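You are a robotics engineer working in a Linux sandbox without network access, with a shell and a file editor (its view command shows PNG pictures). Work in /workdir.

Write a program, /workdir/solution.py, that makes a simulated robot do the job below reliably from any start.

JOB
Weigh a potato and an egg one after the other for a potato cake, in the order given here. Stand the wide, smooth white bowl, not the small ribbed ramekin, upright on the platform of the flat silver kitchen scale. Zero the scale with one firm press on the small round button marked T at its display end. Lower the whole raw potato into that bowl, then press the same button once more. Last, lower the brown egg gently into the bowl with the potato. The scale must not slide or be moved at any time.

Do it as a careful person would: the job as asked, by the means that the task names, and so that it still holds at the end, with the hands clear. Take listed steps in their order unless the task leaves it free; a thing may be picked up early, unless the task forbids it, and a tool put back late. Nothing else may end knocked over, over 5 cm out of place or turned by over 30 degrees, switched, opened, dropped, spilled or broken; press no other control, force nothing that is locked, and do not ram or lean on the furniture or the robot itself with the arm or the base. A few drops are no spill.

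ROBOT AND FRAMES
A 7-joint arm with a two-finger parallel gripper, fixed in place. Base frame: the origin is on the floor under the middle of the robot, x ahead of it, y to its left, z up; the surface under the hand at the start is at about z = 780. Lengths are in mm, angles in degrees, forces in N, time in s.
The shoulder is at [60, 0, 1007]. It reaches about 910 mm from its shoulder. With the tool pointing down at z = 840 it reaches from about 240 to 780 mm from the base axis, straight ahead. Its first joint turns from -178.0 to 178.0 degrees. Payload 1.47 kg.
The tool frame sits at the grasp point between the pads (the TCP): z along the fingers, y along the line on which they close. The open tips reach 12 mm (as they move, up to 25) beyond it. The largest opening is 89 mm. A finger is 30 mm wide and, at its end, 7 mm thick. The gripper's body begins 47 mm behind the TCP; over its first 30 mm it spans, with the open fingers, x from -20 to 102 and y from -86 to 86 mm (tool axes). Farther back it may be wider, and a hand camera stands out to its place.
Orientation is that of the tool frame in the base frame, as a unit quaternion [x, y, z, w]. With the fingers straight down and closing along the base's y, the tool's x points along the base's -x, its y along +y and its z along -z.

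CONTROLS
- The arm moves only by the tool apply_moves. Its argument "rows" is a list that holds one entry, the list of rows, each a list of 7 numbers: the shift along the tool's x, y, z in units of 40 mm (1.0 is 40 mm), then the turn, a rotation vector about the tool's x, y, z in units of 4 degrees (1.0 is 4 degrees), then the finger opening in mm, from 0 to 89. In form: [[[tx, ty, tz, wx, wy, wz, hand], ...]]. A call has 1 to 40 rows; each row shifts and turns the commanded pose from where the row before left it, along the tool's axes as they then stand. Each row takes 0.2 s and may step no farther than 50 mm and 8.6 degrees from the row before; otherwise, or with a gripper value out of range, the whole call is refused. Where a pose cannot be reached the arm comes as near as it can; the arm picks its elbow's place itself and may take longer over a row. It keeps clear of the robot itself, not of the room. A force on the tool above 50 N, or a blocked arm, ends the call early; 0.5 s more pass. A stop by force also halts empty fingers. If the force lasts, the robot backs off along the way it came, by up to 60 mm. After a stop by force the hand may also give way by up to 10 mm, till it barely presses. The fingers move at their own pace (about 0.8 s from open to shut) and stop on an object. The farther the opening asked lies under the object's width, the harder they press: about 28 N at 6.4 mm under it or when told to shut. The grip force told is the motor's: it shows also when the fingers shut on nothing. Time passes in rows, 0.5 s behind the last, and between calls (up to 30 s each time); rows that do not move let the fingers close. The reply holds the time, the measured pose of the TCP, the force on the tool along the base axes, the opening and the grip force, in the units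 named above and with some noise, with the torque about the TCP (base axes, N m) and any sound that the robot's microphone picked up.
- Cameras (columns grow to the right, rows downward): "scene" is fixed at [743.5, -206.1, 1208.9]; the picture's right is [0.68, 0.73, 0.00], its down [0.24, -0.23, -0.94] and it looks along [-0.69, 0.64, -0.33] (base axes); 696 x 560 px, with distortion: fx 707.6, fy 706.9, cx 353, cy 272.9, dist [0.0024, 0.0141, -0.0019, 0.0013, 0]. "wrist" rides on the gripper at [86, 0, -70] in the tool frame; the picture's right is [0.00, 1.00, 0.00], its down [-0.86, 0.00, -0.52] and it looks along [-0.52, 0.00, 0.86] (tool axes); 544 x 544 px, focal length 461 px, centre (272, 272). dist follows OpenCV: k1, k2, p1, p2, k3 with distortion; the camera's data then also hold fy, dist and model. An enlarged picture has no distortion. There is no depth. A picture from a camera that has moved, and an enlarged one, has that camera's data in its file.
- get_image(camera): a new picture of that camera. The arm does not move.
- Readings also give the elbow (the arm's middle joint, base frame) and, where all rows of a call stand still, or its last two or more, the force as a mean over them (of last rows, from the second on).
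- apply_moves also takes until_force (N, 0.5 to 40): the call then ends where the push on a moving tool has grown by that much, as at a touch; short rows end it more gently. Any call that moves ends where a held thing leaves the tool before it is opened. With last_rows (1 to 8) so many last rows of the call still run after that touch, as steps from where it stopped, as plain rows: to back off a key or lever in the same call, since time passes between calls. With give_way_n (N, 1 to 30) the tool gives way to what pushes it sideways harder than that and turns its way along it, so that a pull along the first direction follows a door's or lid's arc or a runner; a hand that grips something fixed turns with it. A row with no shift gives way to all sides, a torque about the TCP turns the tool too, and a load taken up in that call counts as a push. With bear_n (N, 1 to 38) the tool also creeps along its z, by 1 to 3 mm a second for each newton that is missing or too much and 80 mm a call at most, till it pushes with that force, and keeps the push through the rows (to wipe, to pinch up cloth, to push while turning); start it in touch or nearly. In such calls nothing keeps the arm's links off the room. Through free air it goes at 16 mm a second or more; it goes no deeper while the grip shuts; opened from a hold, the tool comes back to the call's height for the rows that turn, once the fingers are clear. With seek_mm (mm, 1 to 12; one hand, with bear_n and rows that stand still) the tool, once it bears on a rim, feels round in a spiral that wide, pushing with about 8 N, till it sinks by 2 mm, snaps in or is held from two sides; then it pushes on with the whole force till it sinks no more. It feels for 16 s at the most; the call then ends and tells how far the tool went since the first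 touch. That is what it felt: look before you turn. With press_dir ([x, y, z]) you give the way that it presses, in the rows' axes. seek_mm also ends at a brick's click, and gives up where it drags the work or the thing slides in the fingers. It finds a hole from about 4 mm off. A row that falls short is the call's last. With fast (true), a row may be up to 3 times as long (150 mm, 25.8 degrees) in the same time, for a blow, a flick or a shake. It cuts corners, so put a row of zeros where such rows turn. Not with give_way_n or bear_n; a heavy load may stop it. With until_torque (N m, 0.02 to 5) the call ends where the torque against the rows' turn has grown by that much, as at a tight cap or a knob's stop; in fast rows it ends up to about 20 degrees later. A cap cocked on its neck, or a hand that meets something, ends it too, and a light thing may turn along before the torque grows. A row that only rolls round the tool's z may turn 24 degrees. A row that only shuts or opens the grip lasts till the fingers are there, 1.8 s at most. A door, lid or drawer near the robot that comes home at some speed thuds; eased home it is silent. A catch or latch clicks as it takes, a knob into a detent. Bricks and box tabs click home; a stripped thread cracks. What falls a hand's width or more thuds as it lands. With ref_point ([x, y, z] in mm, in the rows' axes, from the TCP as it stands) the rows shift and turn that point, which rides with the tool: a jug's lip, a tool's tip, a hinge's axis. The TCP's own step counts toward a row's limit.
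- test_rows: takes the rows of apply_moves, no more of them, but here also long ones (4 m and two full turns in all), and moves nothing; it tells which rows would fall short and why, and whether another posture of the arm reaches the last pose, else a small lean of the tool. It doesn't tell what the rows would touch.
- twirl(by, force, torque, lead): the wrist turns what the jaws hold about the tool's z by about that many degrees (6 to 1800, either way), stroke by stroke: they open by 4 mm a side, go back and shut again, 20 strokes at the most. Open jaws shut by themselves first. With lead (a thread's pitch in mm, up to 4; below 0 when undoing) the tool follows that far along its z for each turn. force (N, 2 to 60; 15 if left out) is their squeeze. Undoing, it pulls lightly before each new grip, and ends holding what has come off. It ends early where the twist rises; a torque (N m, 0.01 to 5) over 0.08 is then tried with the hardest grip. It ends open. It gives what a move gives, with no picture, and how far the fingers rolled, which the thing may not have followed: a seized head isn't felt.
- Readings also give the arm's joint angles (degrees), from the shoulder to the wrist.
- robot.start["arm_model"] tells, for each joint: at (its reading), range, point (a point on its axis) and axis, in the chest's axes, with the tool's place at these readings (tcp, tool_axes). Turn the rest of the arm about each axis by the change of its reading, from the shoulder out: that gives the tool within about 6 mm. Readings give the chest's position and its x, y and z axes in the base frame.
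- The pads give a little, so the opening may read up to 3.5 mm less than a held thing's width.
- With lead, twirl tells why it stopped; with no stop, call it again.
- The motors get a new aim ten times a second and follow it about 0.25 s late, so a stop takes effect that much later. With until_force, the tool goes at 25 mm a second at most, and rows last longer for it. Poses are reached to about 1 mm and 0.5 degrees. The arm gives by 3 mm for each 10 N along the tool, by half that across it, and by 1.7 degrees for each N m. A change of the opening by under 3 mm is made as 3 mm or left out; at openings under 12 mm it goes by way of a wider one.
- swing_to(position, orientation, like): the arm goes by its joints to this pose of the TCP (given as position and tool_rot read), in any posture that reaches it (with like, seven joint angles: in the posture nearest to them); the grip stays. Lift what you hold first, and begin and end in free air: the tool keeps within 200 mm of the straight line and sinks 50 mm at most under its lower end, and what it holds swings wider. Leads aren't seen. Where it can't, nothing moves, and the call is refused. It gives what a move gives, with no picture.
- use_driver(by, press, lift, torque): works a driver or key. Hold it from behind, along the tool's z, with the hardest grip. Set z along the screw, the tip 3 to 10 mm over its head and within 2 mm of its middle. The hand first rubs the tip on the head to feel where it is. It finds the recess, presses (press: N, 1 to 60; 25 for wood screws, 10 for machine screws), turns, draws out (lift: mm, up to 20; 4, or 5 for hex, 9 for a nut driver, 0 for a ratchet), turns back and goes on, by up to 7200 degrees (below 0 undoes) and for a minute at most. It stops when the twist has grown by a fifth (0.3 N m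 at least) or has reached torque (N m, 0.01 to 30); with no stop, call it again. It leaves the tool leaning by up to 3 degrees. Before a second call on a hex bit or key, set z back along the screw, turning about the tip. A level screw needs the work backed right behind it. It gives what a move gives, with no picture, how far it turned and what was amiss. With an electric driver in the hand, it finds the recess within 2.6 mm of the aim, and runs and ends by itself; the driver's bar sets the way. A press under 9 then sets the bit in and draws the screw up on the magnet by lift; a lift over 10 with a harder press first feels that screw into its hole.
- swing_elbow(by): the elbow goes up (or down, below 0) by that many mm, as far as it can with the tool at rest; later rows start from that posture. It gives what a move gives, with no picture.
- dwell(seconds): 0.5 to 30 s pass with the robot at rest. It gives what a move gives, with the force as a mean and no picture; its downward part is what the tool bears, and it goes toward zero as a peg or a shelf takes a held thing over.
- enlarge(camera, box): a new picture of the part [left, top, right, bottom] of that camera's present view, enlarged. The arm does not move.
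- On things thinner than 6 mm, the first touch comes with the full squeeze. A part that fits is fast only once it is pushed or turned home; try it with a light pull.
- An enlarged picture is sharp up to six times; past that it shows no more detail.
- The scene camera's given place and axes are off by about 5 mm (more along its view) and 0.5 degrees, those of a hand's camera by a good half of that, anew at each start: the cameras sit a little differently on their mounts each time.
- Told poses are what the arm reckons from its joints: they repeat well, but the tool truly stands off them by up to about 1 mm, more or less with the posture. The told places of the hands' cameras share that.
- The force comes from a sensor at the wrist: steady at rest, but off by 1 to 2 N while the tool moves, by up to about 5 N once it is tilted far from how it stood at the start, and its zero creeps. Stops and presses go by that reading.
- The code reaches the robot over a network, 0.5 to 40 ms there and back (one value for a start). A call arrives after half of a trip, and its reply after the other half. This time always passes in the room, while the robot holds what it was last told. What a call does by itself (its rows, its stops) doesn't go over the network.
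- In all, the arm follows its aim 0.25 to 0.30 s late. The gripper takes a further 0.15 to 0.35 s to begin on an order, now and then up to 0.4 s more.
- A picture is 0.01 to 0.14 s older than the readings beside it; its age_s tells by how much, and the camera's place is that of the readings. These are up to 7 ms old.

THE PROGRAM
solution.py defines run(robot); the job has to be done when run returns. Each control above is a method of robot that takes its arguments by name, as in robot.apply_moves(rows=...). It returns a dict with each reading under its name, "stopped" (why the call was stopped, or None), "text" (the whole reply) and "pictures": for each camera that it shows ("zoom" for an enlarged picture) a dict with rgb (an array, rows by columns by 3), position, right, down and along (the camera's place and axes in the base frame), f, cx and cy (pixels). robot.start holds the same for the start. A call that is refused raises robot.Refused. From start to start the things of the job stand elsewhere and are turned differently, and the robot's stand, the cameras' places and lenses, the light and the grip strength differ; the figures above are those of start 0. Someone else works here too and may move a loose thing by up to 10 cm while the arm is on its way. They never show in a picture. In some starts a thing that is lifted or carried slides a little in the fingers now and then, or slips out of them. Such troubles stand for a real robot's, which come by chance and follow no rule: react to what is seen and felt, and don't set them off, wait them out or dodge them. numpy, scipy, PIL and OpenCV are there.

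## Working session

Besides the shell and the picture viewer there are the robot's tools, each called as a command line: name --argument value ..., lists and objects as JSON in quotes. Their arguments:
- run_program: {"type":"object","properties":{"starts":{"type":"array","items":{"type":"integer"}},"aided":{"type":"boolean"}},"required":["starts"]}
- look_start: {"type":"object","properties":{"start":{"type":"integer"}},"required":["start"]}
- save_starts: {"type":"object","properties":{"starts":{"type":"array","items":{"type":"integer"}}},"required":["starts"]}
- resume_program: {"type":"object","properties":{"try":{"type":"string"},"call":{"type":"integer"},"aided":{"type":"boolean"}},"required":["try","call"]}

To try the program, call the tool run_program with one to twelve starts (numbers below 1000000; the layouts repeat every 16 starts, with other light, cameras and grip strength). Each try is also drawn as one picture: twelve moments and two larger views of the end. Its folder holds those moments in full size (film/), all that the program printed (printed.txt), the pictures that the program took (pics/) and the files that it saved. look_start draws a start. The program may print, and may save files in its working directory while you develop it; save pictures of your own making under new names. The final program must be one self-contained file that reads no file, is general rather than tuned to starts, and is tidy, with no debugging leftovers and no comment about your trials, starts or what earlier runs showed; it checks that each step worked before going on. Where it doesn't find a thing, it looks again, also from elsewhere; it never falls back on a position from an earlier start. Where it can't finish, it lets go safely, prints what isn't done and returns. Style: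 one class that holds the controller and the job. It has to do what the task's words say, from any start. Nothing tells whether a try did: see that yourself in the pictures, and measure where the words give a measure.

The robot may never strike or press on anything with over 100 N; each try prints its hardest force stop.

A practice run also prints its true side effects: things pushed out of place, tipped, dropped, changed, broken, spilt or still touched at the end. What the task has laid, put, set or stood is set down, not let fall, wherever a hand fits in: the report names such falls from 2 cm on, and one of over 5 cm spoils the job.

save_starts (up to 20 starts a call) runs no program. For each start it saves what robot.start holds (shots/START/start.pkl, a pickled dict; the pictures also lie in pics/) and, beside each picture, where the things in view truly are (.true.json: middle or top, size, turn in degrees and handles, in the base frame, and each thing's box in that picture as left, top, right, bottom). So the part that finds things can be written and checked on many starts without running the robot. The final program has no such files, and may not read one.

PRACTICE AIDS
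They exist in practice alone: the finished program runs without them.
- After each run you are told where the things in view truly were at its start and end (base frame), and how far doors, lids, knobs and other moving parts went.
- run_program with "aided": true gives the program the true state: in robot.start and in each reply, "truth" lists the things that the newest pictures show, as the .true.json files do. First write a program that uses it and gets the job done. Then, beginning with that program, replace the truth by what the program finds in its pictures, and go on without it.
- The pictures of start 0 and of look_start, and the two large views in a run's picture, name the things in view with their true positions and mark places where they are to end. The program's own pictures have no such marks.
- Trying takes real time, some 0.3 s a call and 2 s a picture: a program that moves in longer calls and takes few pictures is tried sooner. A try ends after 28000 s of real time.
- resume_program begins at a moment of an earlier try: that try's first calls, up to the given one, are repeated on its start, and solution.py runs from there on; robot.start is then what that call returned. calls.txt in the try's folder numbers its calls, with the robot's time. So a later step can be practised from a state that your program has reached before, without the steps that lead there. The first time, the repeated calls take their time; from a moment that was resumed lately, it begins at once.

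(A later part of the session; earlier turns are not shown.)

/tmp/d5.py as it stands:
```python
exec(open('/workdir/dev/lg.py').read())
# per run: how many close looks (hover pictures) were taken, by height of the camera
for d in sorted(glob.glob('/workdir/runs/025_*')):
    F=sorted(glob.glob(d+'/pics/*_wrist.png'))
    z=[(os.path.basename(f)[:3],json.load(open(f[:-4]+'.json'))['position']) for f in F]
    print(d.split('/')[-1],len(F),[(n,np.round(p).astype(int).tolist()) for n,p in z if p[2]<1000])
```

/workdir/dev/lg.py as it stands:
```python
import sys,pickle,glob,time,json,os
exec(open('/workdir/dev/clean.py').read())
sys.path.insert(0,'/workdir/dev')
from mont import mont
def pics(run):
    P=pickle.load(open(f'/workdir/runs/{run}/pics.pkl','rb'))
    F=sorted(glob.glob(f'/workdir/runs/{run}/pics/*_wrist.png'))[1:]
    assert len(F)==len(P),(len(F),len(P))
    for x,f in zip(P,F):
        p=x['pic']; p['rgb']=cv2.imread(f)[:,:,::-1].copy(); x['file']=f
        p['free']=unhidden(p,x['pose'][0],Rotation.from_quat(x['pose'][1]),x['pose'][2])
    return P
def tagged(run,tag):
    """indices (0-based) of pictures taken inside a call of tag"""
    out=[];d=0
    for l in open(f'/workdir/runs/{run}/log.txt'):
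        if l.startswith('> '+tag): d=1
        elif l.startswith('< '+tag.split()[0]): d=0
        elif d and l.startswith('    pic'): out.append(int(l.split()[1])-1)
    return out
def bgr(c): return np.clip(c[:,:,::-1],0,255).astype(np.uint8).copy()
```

run_program --starts '[3008,3009,3010,3011,3012,3013,3014,3015,3016,3017,3018,3019]'

```text
start 3008: the program ran to its end; ended at 387 s after 266 calls; force stops 0; side effects: none; picture: runs/029_start3008/film.png
truly, at the start (base frame, mm): serving dish middle [327.0, 224.0, 814.0], turned -107.0 degrees; kitchen scale pan top [203.0, 487.0, 798.0], turned -45.0 degrees; kitchen scale tare button middle [169.0, 374.0, 799.0], slid to -0.0 (shut 0.0, open 2.0); potato middle [33.0, 634.0, 806.0], turned -158.0 degrees; egg middle [417.0, 463.0, 813.0], turned -53.0 degrees; kitchen scale middle [191.0, 474.0, 789.0], turned -45.0 degrees
truly, at the end (base frame, mm): serving dish middle [204.0, 491.0, 832.0], turned -105.0 degrees; kitchen scale tare button middle [169.0, 374.0, 799.0], slid to -0.0 (shut 0.0, open 2.0); potato middle [194.0, 493.0, 833.0], turned -101.0 degrees; egg middle [245.0, 480.0, 854.0], turned -35.0 degrees; kitchen scale middle [191.0, 474.0, 789.0], turned -45.0 degrees; ramekin middle [403.0, 473.0, 803.0], turned -45.0 degrees; teaspoon middle [155.0, 721.0, 787.0], turned -33.0 degrees
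truly, parts that move: kitchen scale tare button slides from 0 (shut) to 2 (open) mm: -0 at the start, -0 to -0 on the way, -0 at the end; salt spout flap turns from 0 (shut) to 55 (open) degrees: -0 at the start, -0 to -0 on the way, -0 at the end
Done: the potato (158 g) and the egg (53 g) lie in the bowl.

start 3009: the program ran to its end; ended at 348 s after 242 calls; force stops 0; side effects: none; picture: runs/029_start3009/film.png
truly, at the start (base frame, mm): serving dish middle [336.0, 335.0, 814.0], turned 163.0 degrees; kitchen scale pan top [274.0, 557.0, 798.0], turned -45.0 degrees; kitchen scale tare button middle [240.0, 445.0, 799.0], slid to -0.0 (shut 0.0, open 2.0); potato middle [-16.0, 648.0, 806.0], turned 61.0 degrees; egg middle [487.0, 534.0, 813.0], turned -53.0 degrees; kitchen scale middle [261.0, 545.0, 789.0], turned -45.0 degrees
truly, at the end (base frame, mm): serving dish middle [277.0, 561.0, 832.0], turned 164.0 degrees; kitchen scale tare button middle [240.0, 445.0, 799.0], slid to -0.0 (shut 0.0, open 2.0); potato middle [271.0, 562.0, 832.0], turned 75.0 degrees; egg middle [320.0, 551.0, 854.0], turned -39.0 degrees; kitchen scale middle [261.0, 545.0, 789.0], turned -45.0 degrees; ramekin middle [474.0, 544.0, 803.0], turned -44.0 degrees; teaspoon middle [226.0, 792.0, 787.0], turned -33.0 degrees
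truly, parts that move: kitchen scale tare button slides from 0 (shut) to 2 (open) mm: -0 at the start, -0 to -0 on the way, -0 at the end
Done: the potato (158 g) and the egg (53 g) lie in the bowl.

start 3010: the program ran to its end; ended at 381 s after 268 calls; force stops 0; side effects: none; picture: runs/029_start3010/film.png
truly, at the start (base frame, mm): serving dish middle [483.0, 237.0, 814.0], turned 36.0 degrees; kitchen scale pan top [310.0, 522.0, 798.0], turned -45.0 degrees; kitchen scale tare button middle [275.0, 409.0, 799.0], slid to -0.0 (shut 0.0, open 2.0); potato middle [153.0, 595.0, 806.0], turned -49.0 degrees; egg middle [523.0, 498.0, 813.0], turned -53.0 degrees; kitchen scale middle [297.0, 509.0, 789.0], turned -45.0 degrees; ramekin middle [509.0, 509.0, 803.0], turned -45.0 degrees; measuring jug middle [692.0, 433.0, 833.0], turned -20.0 degrees
truly, at the end (base frame, mm): serving dish middle [314.0, 524.0, 832.0], turned 34.0 degrees; kitchen scale tare button middle [275.0, 409.0, 799.0], slid to -0.0 (shut 0.0, open 2.0); potato middle [307.0, 526.0, 833.0], turned 70.0 degrees; egg middle [352.0, 504.0, 853.0], turned -48.0 degrees; kitchen scale middle [297.0, 509.0, 789.0], turned -45.0 degrees; ramekin middle [510.0, 509.0, 803.0], turned -45.0 degrees; teaspoon middle [262.0, 757.0, 787.0], turned -33.0 degrees
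truly, parts that move: kitchen scale tare button slides from 0 (shut) to 2 (open) mm: -0 at the start, -0 to -0 on the way, -0 at the end
Done: the potato (158 g) and the egg (53 g) lie in the bowl.

start 3011: the program ran to its end; ended at 355 s after 254 calls; force stops 0; side effects: none; picture: runs/029_start3011/film.png
truly, at the start (base frame, mm): serving dish middle [346.0, 309.0, 814.0], turned 112.0 degrees; kitchen scale pan top [248.0, 536.0, 798.0], turned -44.0 degrees; kitchen scale tare button middle [216.0, 423.0, 799.0], slid to -0.0 (shut 0.0, open 2.0); potato middle [169.0, 684.0, 806.0], turned -151.0 degrees; egg middle [487.0, 534.0, 813.0], turned -53.0 degrees; kitchen scale middle [236.0, 523.0, 789.0], turned -44.0 degrees; ramekin middle [474.0, 545.0, 803.0], turned -45.0 degrees
truly, at the end (base frame, mm): serving dish middle [252.0, 542.0, 832.0], turned 112.0 degrees; kitchen scale tare button middle [216.0, 423.0, 799.0], slid to -0.0 (shut 0.0, open 2.0); potato middle [243.0, 545.0, 833.0], turned -106.0 degrees; egg middle [294.0, 532.0, 854.0], turned -36.0 degrees; kitchen scale middle [236.0, 523.0, 789.0], turned -44.0 degrees; ramekin middle [474.0, 544.0, 803.0], turned -46.0 degrees; teaspoon middle [226.0, 792.0, 787.0], turned -33.0 degrees
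truly, parts that move: kitchen scale tare button slides from 0 (shut) to 2 (open) mm: -0 at the start, -0 to -0 on the way, -0 at the end; salt spout flap turns from 0 (shut) to 55 (open) degrees: -0 at the start, -0 to -0 on the way, -0 at the end
Done: the potato (158 g) and the egg (53 g) lie in the bowl.

start 3012: the program ran to its end; ended at 383 s after 267 calls; force stops 0; side effects: none; picture: runs/029_start3012/film.png
truly, at the start (base frame, mm): serving dish middle [528.0, 201.0, 814.0], turned -160.0 degrees; kitchen scale pan top [178.0, 542.0, 798.0], turned -53.0 degrees; kitchen scale tare button middle [128.0, 436.0, 799.0], slid to -0.0 (shut 0.0, open 2.0); potato middle [54.0, 632.0, 806.0], turned -137.0 degrees; egg middle [488.0, 463.0, 813.0], turned -53.0 degrees; kitchen scale middle [164.0, 532.0, 789.0], turned -53.0 degrees; ramekin middle [474.0, 474.0, 803.0], turned -45.0 degrees; measuring jug middle [657.0, 397.0, 833.0], turned -20.0 degrees; salt spout flap middle [772.0, 531.0, 917.0], turned to -0.0 degrees (shut 0.0, open 55.0); tub lid middle [778.0, 433.0, 832.0], turned -59.0 degrees
truly, at the end (base frame, mm): serving dish middle [181.0, 546.0, 832.0], turned -159.0 degrees; kitchen scale tare button middle [128.0, 436.0, 799.0], slid to -0.0 (shut 0.0, open 2.0); potato middle [172.0, 548.0, 833.0], turned -107.0 degrees; egg middle [223.0, 536.0, 855.0], turned -42.0 degrees; kitchen scale middle [164.0, 532.0, 789.0], turned -53.0 degrees; teaspoon middle [226.0, 721.0, 787.0], turned -33.0 degrees; ramekin middle [474.0, 473.0, 803.0], turned -45.0 degrees
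truly, parts that move: kitchen scale tare button slides from 0 (shut) to 2 (open) mm: -0 at the start, -0 to -0 on the way, -0 at the end; salt spout flap turns from 0 (shut) to 55 (open) degrees: -0 at the start, -0 to -0 on the way, -0 at the end
Done: the potato (158 g) and the egg (53 g) lie in the bowl.

start 3013: the program ran to its end; ended at 368 s after 259 calls; force stops 0; side effects: none; picture: runs/029_start3013/film.png
truly, at the start (base frame, mm): serving dish middle [513.0, 178.0, 814.0], turned 77.0 degrees; kitchen scale pan top [251.0, 559.0, 798.0], turned -42.0 degrees; kitchen scale tare button middle [223.0, 445.0, 799.0], slid to -0.0 (shut 0.0, open 2.0); potato middle [105.0, 646.0, 806.0], turned -158.0 degrees; egg middle [452.0, 498.0, 813.0], turned -53.0 degrees; kitchen scale middle [239.0, 546.0, 789.0], turned -42.0 degrees; ramekin middle [438.0, 509.0, 803.0], turned -45.0 degrees
truly, at the end (base frame, mm): serving dish middle [252.0, 565.0, 832.0], turned 78.0 degrees; kitchen scale tare button middle [223.0, 445.0, 799.0], slid to -0.0 (shut 0.0, open 2.0); potato middle [241.0, 571.0, 834.0], turned -104.0 degrees; egg middle [293.0, 556.0, 853.0], turned -30.0 degrees; kitchen scale middle [239.0, 546.0, 789.0], turned -42.0 degrees; ramekin middle [438.0, 509.0, 803.0], turned -45.0 degrees
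truly, parts that move: kitchen scale tare button slides from 0 (shut) to 2 (open) mm: -0 at the start, -0 to -0 on the way, -0 at the end
Done: the potato (158 g) and the egg (53 g) lie in the bowl.

start 3014: the program ran to its end; ended at 407 s after 287 calls; force stops 0; side effects: none; picture: runs/029_start3014/film.png
truly, at the start (base frame, mm): serving dish middle [496.0, 185.0, 814.0], turned -63.0 degrees; kitchen scale pan top [239.0, 451.0, 798.0], turned -45.0 degrees; kitchen scale tare button middle [204.0, 339.0, 799.0], slid to -0.0 (shut 0.0, open 2.0); potato middle [112.0, 596.0, 806.0], turned -158.0 degrees; egg middle [452.0, 427.0, 813.0], turned -53.0 degrees; kitchen scale middle [226.0, 438.0, 789.0], turned -45.0 degrees; teaspoon middle [191.0, 686.0, 787.0], turned -33.0 degrees
truly, at the end (base frame, mm): serving dish middle [242.0, 456.0, 832.0], turned -64.0 degrees; kitchen scale tare button middle [204.0, 339.0, 799.0], slid to -0.0 (shut 0.0, open 2.0); potato middle [232.0, 458.0, 833.0], turned -107.0 degrees; egg middle [282.0, 440.0, 853.0], turned -41.0 degrees; kitchen scale middle [226.0, 438.0, 789.0], turned -45.0 degrees; ramekin middle [438.0, 438.0, 803.0], turned -45.0 degrees; teaspoon middle [191.0, 686.0, 787.0], turned -33.0 degrees
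truly, parts that move: kitchen scale tare button slides from 0 (shut) to 2 (open) mm: -0 at the start, -0 to -0 on the way, -0 at the end
Done: the potato (158 g) and the egg (53 g) lie in the bowl.

start 3015: the program ran to its end; ended at 420 s after 283 calls; force stops 0; side effects: none; picture: runs/029_start3015/film.png
truly, at the start (base frame, mm): serving dish middle [545.0, 239.0, 814.0], turned -140.0 degrees; kitchen scale pan top [253.0, 470.0, 798.0], turned -27.0 degrees; kitchen scale tare button middle [254.0, 352.0, 799.0], slid to -0.0 (shut 0.0, open 2.0); potato middle [67.0, 549.0, 806.0], turned 173.0 degrees; egg middle [523.0, 498.0, 813.0], turned -53.0 degrees; kitchen scale middle [244.0, 454.0, 789.0], turned -27.0 degrees; ramekin middle [509.0, 509.0, 803.0], turned -45.0 degrees
truly, at the end (base frame, mm): serving dish middle [253.0, 477.0, 832.0], turned -141.0 degrees; kitchen scale tare button middle [254.0, 352.0, 799.0], slid to -0.0 (shut 0.0, open 2.0); potato middle [244.0, 478.0, 833.0], turned -107.0 degrees; egg middle [291.0, 457.0, 856.0], turned -52.0 degrees; kitchen scale middle [244.0, 454.0, 789.0], turned -27.0 degrees; ramekin middle [509.0, 509.0, 803.0], turned -45.0 degrees
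truly, parts that move: kitchen scale tare button slides from 0 (shut) to 2 (open) mm: -0 at the start, -0 to -0 on the way, -0 at the end; salt spout flap turns from 0 (shut) to 55 (open) degrees: -0 at the start, -0 to -0 on the way, -0 at the end
Done: the potato (158 g) and the egg (53 g) lie in the bowl.

start 3016: the program ran to its end; ended at 343 s after 235 calls; force stops 0; side effects: none; picture: runs/029_start3016/film.png
truly, at the start (base frame, mm): serving dish middle [481.0, 240.0, 814.0], turned -125.0 degrees; kitchen scale pan top [243.0, 495.0, 798.0], turned -37.0 degrees; kitchen scale tare button middle [224.0, 378.0, 799.0], slid to -0.0 (shut 0.0, open 2.0); potato middle [27.0, 604.0, 806.0], turned 56.0 degrees; egg middle [487.0, 463.0, 813.0], turned -53.0 degrees; kitchen scale middle [232.0, 480.0, 789.0], turned -37.0 degrees
truly, at the end (base frame, mm): serving dish middle [245.0, 498.0, 832.0], turned -126.0 degrees; kitchen scale tare button middle [224.0, 378.0, 799.0], slid to -0.0 (shut 0.0, open 2.0); potato middle [238.0, 500.0, 832.0], turned 73.0 degrees; egg middle [283.0, 478.0, 854.0], turned -48.0 degrees; kitchen scale middle [232.0, 480.0, 789.0], turned -37.0 degrees; ramekin middle [474.0, 474.0, 803.0], turned -45.0 degrees; teaspoon middle [226.0, 721.0, 787.0], turned -33.0 degrees
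truly, parts that move: kitchen scale tare button slides from 0 (shut) to 2 (open) mm: -0 at the start, -0 to -0 on the way, -0 at the end
Done: the potato (158 g) and the egg (53 g) lie in the bowl.

start 3017: the program ran to its end; ended at 340 s after 243 calls; force stops 0; side effects: none; picture: runs/029_start3017/film.png
truly, at the start (base frame, mm): serving dish middle [422.0, 333.0, 814.0], turned -42.0 degrees; kitchen scale pan top [274.0, 487.0, 798.0], turned -45.0 degrees; kitchen scale tare button middle [240.0, 374.0, 799.0], slid to -0.0 (shut 0.0, open 2.0); potato middle [70.0, 499.0, 806.0], turned 127.0 degrees; egg middle [487.0, 463.0, 813.0], turned -53.0 degrees; kitchen scale middle [261.0, 474.0, 789.0], turned -45.0 degrees; teaspoon middle [226.0, 721.0, 787.0], turned -33.0 degrees
truly, at the end (base frame, mm): serving dish middle [278.0, 493.0, 832.0], turned -42.0 degrees; kitchen scale tare button middle [240.0, 374.0, 799.0], slid to -0.0 (shut 0.0, open 2.0); potato middle [269.0, 496.0, 833.0], turned -108.0 degrees; egg middle [319.0, 481.0, 854.0], turned -37.0 degrees; kitchen scale middle [261.0, 474.0, 789.0], turned -45.0 degrees; ramekin middle [474.0, 474.0, 803.0], turned -45.0 degrees; teaspoon middle [226.0, 721.0, 787.0], turned -33.0 degrees
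truly, parts that move: kitchen scale tare button slides from 0 (shut) to 2 (open) mm: -0 at the start, -0 to -0 on the way, -0 at the end
Done: the potato (157 g) and the egg (53 g) lie in the bowl.

start 3018: the program ran to its end; ended at 425 s after 287 calls; force stops 0; side effects: none; picture: runs/029_start3018/film.png
truly, at the start (base frame, mm): serving dish middle [485.0, 144.0, 814.0], turned 13.0 degrees; kitchen scale pan top [242.0, 358.0, 798.0], turned -16.0 degrees; kitchen scale tare button middle [267.0, 243.0, 799.0], slid to -0.0 (shut 0.0, open 2.0); potato middle [138.0, 559.0, 806.0], turned -11.0 degrees; egg middle [488.0, 392.0, 813.0], turned -53.0 degrees; kitchen scale middle [237.0, 341.0, 789.0], turned -16.0 degrees
truly, at the end (base frame, mm): serving dish middle [240.0, 366.0, 832.0], turned 11.0 degrees; kitchen scale pan top [242.0, 358.0, 798.0], turned -16.0 degrees; kitchen scale tare button middle [267.0, 243.0, 799.0], slid to -0.0 (shut 0.0, open 2.0); potato middle [234.0, 370.0, 833.0], turned 69.0 degrees; egg middle [282.0, 353.0, 857.0], turned -52.0 degrees; kitchen scale middle [237.0, 341.0, 789.0], turned -16.0 degrees; ramekin middle [474.0, 404.0, 803.0], turned -45.0 degrees
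truly, parts that move: kitchen scale tare button slides from 0 (shut) to 2 (open) mm: -0 at the start, -0 to -0 on the way, -0 at the end; salt spout flap turns from 0 (shut) to 55 (open) degrees: -0 at the start, -0 to -0 on the way, -0 at the end
Done: the potato (158 g) and the egg (53 g) lie in the bowl.

start 3019: the program ran to its end; ended at 409 s after 261 calls; force stops 0; side effects: none; picture: runs/029_start3019/film.png
truly, at the start (base frame, mm): serving dish middle [510.0, 76.0, 814.0], turned -73.0 degrees; kitchen scale pan top [310.0, 451.0, 798.0], turned -45.0 degrees; kitchen scale tare button middle [275.0, 339.0, 799.0], slid to -0.0 (shut 0.0, open 2.0); potato middle [126.0, 515.0, 806.0], turned -44.0 degrees; egg middle [523.0, 427.0, 813.0], turned -53.0 degrees; kitchen scale middle [297.0, 439.0, 789.0], turned -45.0 degrees; ramekin middle [509.0, 439.0, 803.0], turned -45.0 degrees
truly, at the end (base frame, mm): serving dish middle [313.0, 456.0, 832.0], turned -73.0 degrees; kitchen scale tare button middle [275.0, 339.0, 799.0], slid to -0.0 (shut 0.0, open 2.0); potato middle [307.0, 459.0, 832.0], turned 67.0 degrees; egg middle [351.0, 435.0, 855.0], turned -61.0 degrees; kitchen scale middle [297.0, 439.0, 789.0], turned -45.0 degrees; ramekin middle [509.0, 438.0, 803.0], turned -44.0 degrees
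truly, parts that move: kitchen scale tare button slides from 0 (shut) to 2 (open) mm: -0 at the start, -0 to -0 on the way, -0 at the end
Done: the potato (158 g) and the egg (53 g) lie in the bowl.
```

run_program --starts '[3020,3021,3022,3023]'

```text
start 3020: the program ran to its end; ended at 347 s after 242 calls; force stops 0; side effects: none; picture: runs/030_start3020/film.png
truly, at the start (base frame, mm): serving dish middle [501.0, 229.0, 814.0], turned 138.0 degrees; kitchen scale pan top [239.0, 522.0, 798.0], turned -45.0 degrees; kitchen scale tare button middle [204.0, 409.0, 799.0], slid to -0.0 (shut 0.0, open 2.0); potato middle [61.0, 651.0, 806.0], turned 21.0 degrees; egg middle [452.0, 498.0, 813.0], turned -53.0 degrees; kitchen scale middle [226.0, 509.0, 789.0], turned -45.0 degrees; ramekin middle [438.0, 509.0, 803.0], turned -45.0 degrees; measuring jug middle [622.0, 433.0, 833.0], turned -20.0 degrees
truly, at the end (base frame, mm): serving dish middle [240.0, 525.0, 832.0], turned 141.0 degrees; kitchen scale tare button middle [204.0, 409.0, 799.0], slid to -0.0 (shut 0.0, open 2.0); potato middle [234.0, 527.0, 832.0], turned 78.0 degrees; egg middle [282.0, 515.0, 854.0], turned -35.0 degrees; kitchen scale middle [226.0, 509.0, 789.0], turned -45.0 degrees; ramekin middle [438.0, 508.0, 803.0], turned -44.0 degrees; teaspoon middle [191.0, 757.0, 787.0], turned -33.0 degrees
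truly, parts that move: kitchen scale tare button slides from 0 (shut) to 2 (open) mm: -0 at the start, -0 to -0 on the way, -0 at the end; salt spout flap turns from 0 (shut) to 55 (open) degrees: -0 at the start, -0 to -0 on the way, -0 at the end
Done: the potato (168 g) and the egg (53 g) lie in the bowl.

start 3021: the program ran to its end; ended at 329 s after 225 calls; force stops 0; side effects: none; picture: runs/030_start3021/film.png
truly, at the start (base frame, mm): serving dish middle [534.0, 188.0, 814.0], turned -165.0 degrees; kitchen scale pan top [274.0, 487.0, 798.0], turned -45.0 degrees; kitchen scale tare button middle [240.0, 374.0, 799.0], slid to -0.0 (shut 0.0, open 2.0); potato middle [39.0, 553.0, 806.0], turned -143.0 degrees; egg middle [487.0, 463.0, 813.0], turned -53.0 degrees; kitchen scale middle [261.0, 474.0, 789.0], turned -45.0 degrees; ramekin middle [474.0, 474.0, 803.0], turned -45.0 degrees; measuring jug middle [657.0, 398.0, 833.0], turned -20.0 degrees
truly, at the end (base frame, mm): serving dish middle [277.0, 491.0, 832.0], turned -166.0 degrees; kitchen scale tare button middle [240.0, 374.0, 799.0], slid to -0.0 (shut 0.0, open 2.0); potato middle [268.0, 494.0, 833.0], turned -109.0 degrees; egg middle [319.0, 480.0, 855.0], turned -38.0 degrees; kitchen scale middle [261.0, 474.0, 789.0], turned -45.0 degrees; ramekin middle [474.0, 474.0, 803.0], turned -45.0 degrees
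truly, parts that move: kitchen scale tare button slides from 0 (shut) to 2 (open) mm: -0 at the start, -0 to -0 on the way, -0 at the end
Done: the potato (158 g) and the egg (53 g) lie in the bowl.

start 3022: the program ran to its end; ended at 406 s after 273 calls; force stops 0; side effects: none; picture: runs/030_start3022/film.png
truly, at the start (base frame, mm): serving dish middle [413.0, 221.0, 814.0], turned 176.0 degrees; kitchen scale pan top [180.0, 427.0, 798.0], turned -5.0 degrees; kitchen scale tare button middle [226.0, 319.0, 799.0], slid to -0.0 (shut 0.0, open 2.0); potato middle [70.0, 646.0, 806.0], turned -54.0 degrees; egg middle [452.0, 427.0, 813.0], turned -53.0 degrees; kitchen scale middle [179.0, 409.0, 789.0], turned -5.0 degrees; teaspoon middle [191.0, 686.0, 787.0], turned -33.0 degrees; ramekin middle [438.0, 439.0, 803.0], turned -45.0 degrees
truly, at the end (base frame, mm): serving dish middle [180.0, 434.0, 832.0], turned 176.0 degrees; kitchen scale tare button middle [226.0, 319.0, 799.0], slid to -0.0 (shut 0.0, open 2.0); potato middle [173.0, 435.0, 832.0], turned 77.0 degrees; egg middle [221.0, 420.0, 854.0], turned -40.0 degrees; kitchen scale middle [179.0, 409.0, 789.0], turned -5.0 degrees; ramekin middle [438.0, 437.0, 803.0], turned -45.0 degrees
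truly, parts that move: kitchen scale tare button slides from 0 (shut) to 2 (open) mm: -0 at the start, -0 to -0 on the way, -0 at the end; salt spout flap turns from 0 (shut) to 55 (open) degrees: -0 at the start, -0 to -0 on the way, -0 at the end
Done: the potato (158 g) and the egg (53 g) lie in the bowl.

start 3023: the program ran to its end; ended at 340 s after 227 calls; force stops 0; side effects: none; picture: runs/030_start3023/film.png
truly, at the start (base frame, mm): serving dish middle [631.0, 173.0, 814.0], turned 135.0 degrees; kitchen scale pan top [315.0, 468.0, 798.0], turned -53.0 degrees; kitchen scale tare button middle [264.0, 362.0, 799.0], slid to -0.0 (shut 0.0, open 2.0); potato middle [184.0, 564.0, 806.0], turned 32.0 degrees; egg middle [523.0, 427.0, 813.0], turned -53.0 degrees; kitchen scale middle [300.0, 458.0, 789.0], turned -53.0 degrees; measuring jug middle [692.0, 362.0, 833.0], turned -20.0 degrees
truly, at the end (base frame, mm): serving dish middle [317.0, 475.0, 832.0], turned 135.0 degrees; kitchen scale tare button middle [264.0, 362.0, 799.0], slid to -0.0 (shut 0.0, open 2.0); potato middle [308.0, 479.0, 833.0], turned 66.0 degrees; egg middle [354.0, 454.0, 853.0], turned -45.0 degrees; kitchen scale middle [300.0, 458.0, 789.0], turned -53.0 degrees; ramekin middle [509.0, 438.0, 803.0], turned -45.0 degrees; teaspoon middle [261.0, 686.0, 787.0], turned -33.0 degrees
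truly, parts that move: kitchen scale tare button slides from 0 (shut) to 2 (open) mm: -0 at the start, -0 to -0 on the way, -0 at the end; salt spout flap turns from 0 (shut) to 55 (open) degrees: -0 at the start, -0 to -0 on the way, -0 at the end
Done: the potato (158 g) and the egg (53 g) lie in the bowl.
```

```bash
cd /workdir; python3 /tmp/d4.py '03[0]'; cp /tmp/m0.png /tmp/a0.png; cp /tmp/m1.png /tmp/a1.png; python3 /tmp/d4.py 029; python3 -c "
import cv2,numpy as np
cv2.imwrite('/tmp/m2.png',np.vstack([cv2.imread('/tmp/m0.png'),cv2.imread('/tmp/a0.png')]))
cv2.imwrite('/tmp/m3.png',np.vstack([cv2.imread('/tmp/m1.png'),cv2.imread('/tmp/a1.png')]))"
sed -i "s#glob.glob('/workdir/runs/025_\*')#glob.glob('/workdir/runs/029_*')+glob.glob('/workdir/runs/030_*')#" /tmp/d5.py; python3 /tmp/d5.py | cut -c1-260; md5sum solution.py /tmp/final_v3.py
```

```text
029_start3008 26 [('063', [429, 140, 944]), ('146', [113, 655, 929]), ('242', [336, 531, 940])]
029_start3009 24 [('064', [365, 203, 943]), ('135', [37, 721, 929]), ('214', [403, 600, 939])]
029_start3010 25 [('066', [482, 103, 944]), ('140', [204, 521, 931]), ('217', [446, 566, 940])]
029_start3011 23 [('053', [391, 186, 944]), ('134', [252, 698, 929]), ('206', [407, 601, 941])]
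029_start3012 25 [('063', [532, 67, 944]), ('151', [130, 667, 930]), ('239', [408, 532, 940])]
029_start3013 24 [('059', [511, 46, 944]), ('133', [186, 669, 930]), ('200', [375, 570, 940])]
029_start3014 25 [('060', [488, 51, 944]), ('149', [195, 617, 930]), ('223', [374, 496, 941])]
029_start3015 25 [('067', [412, 224, 944]), ('153', [149, 528, 930]), ('267', [441, 565, 940])]
029_start3016 28 [('057', [482, 106, 944]), ('082', [466, 51, 944]), ('148', [81, 671, 930]), ('214', [407, 530, 940])]
029_start3017 24 [('057', [434, 202, 944]), ('128', [113, 425, 930]), ('194', [409, 532, 941])]
029_start3018 26 [('069', [354, 147, 944]), ('165', [222, 534, 930]), ('246', [409, 462, 941])]
029_start3019 26 [('072', [483, -54, 944]), ('157', [187, 444, 930]), ('235', [441, 493, 940])]
030_start3020 25 [('068', [501, 97, 944]), ('146', [145, 673, 930]), ('214', [371, 564, 940])]
030_start3021 25 [('064', [523, 54, 944]), ('137', [111, 595, 930]), ('205', [405, 528, 941])]
030_start3022 27 [('053', [423, 89, 944]), ('133', [115, 571, 930]), ('209', [371, 493, 941])]
030_start3023 26 [('071', [498, 179, 944]), ('146', [263, 604, 931]), ('205', [444, 498, 941])]
a955602f4ff6a85590c4b3ea7afa6b10  solution.py
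a955602f4ff6a85590c4b3ea7afa6b10  /tmp/final_v3.py
```

View /tmp/m2.png

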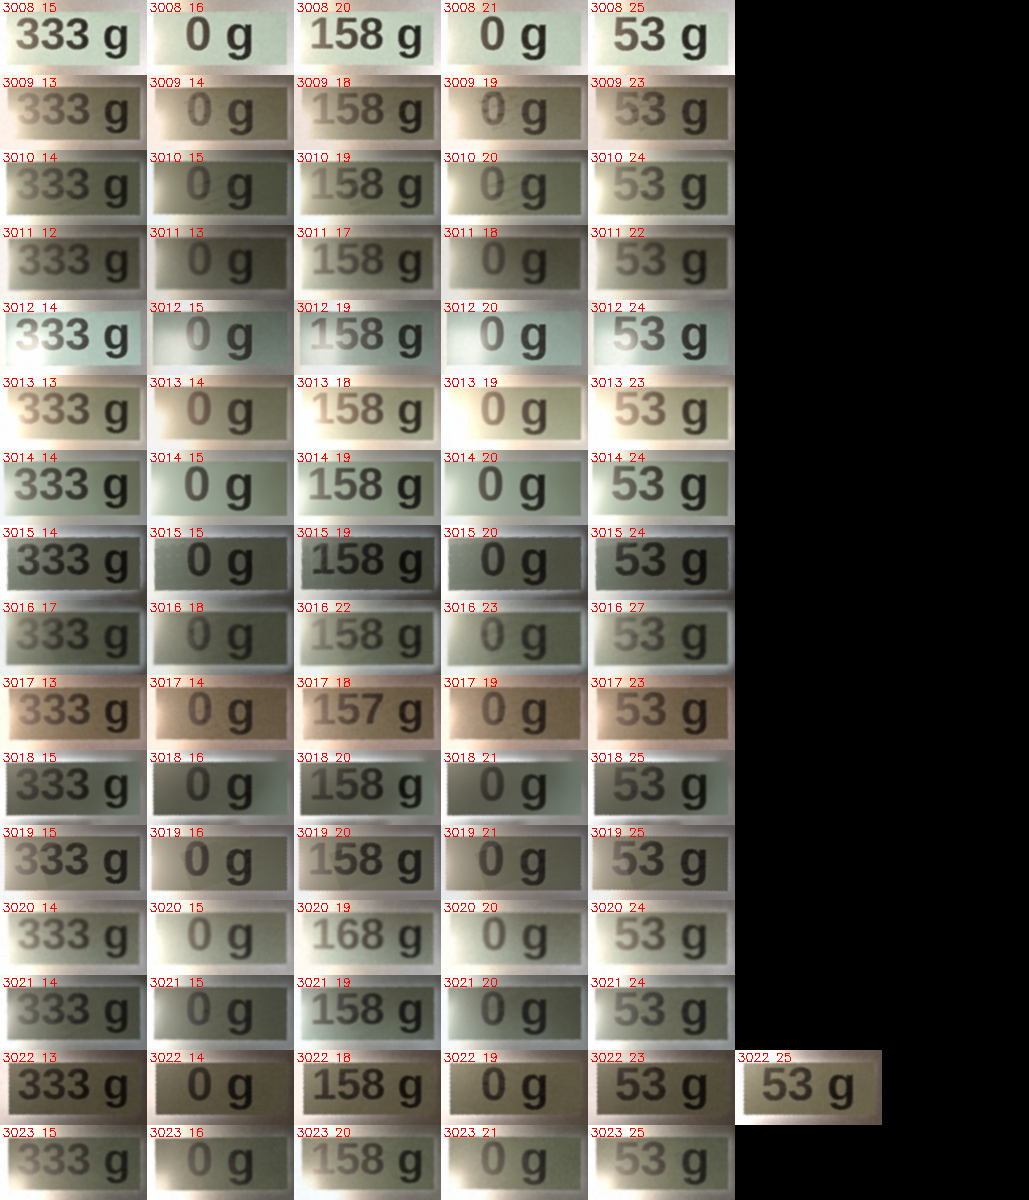

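View /tmp/m3.png

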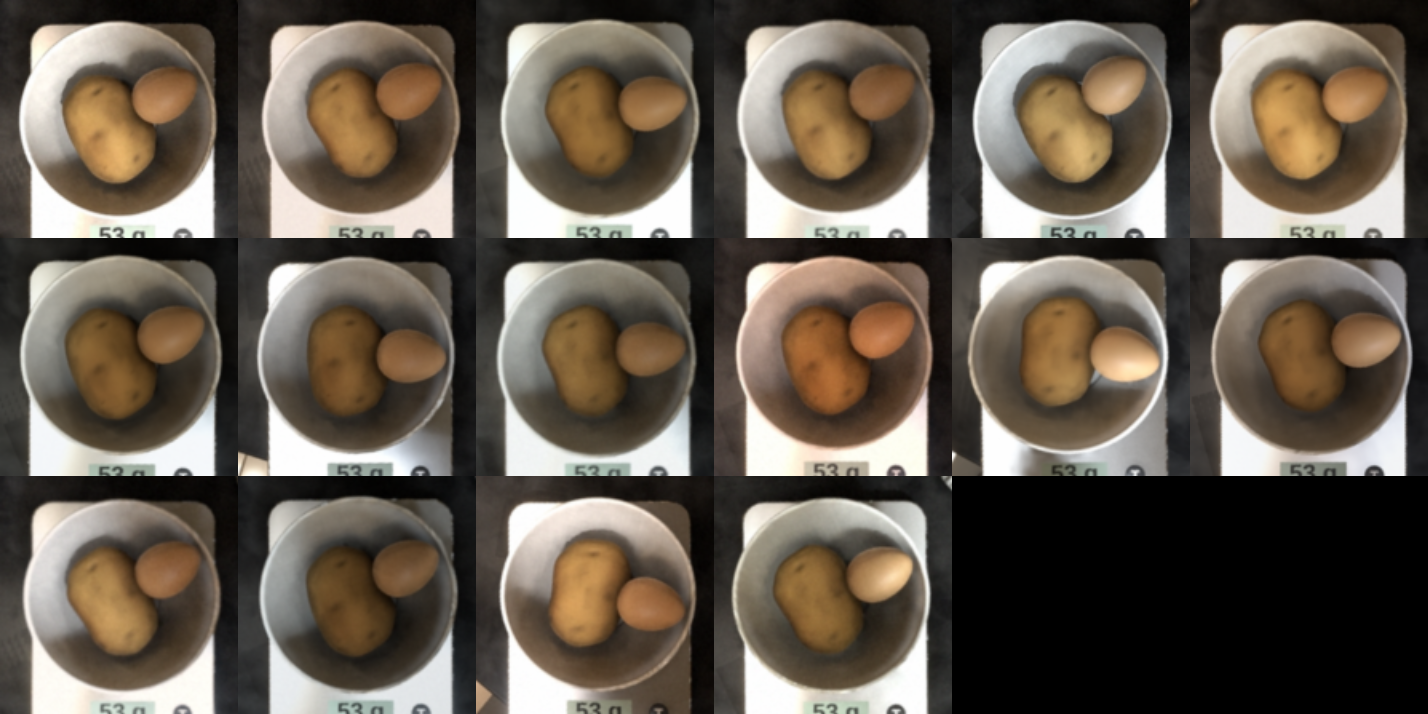

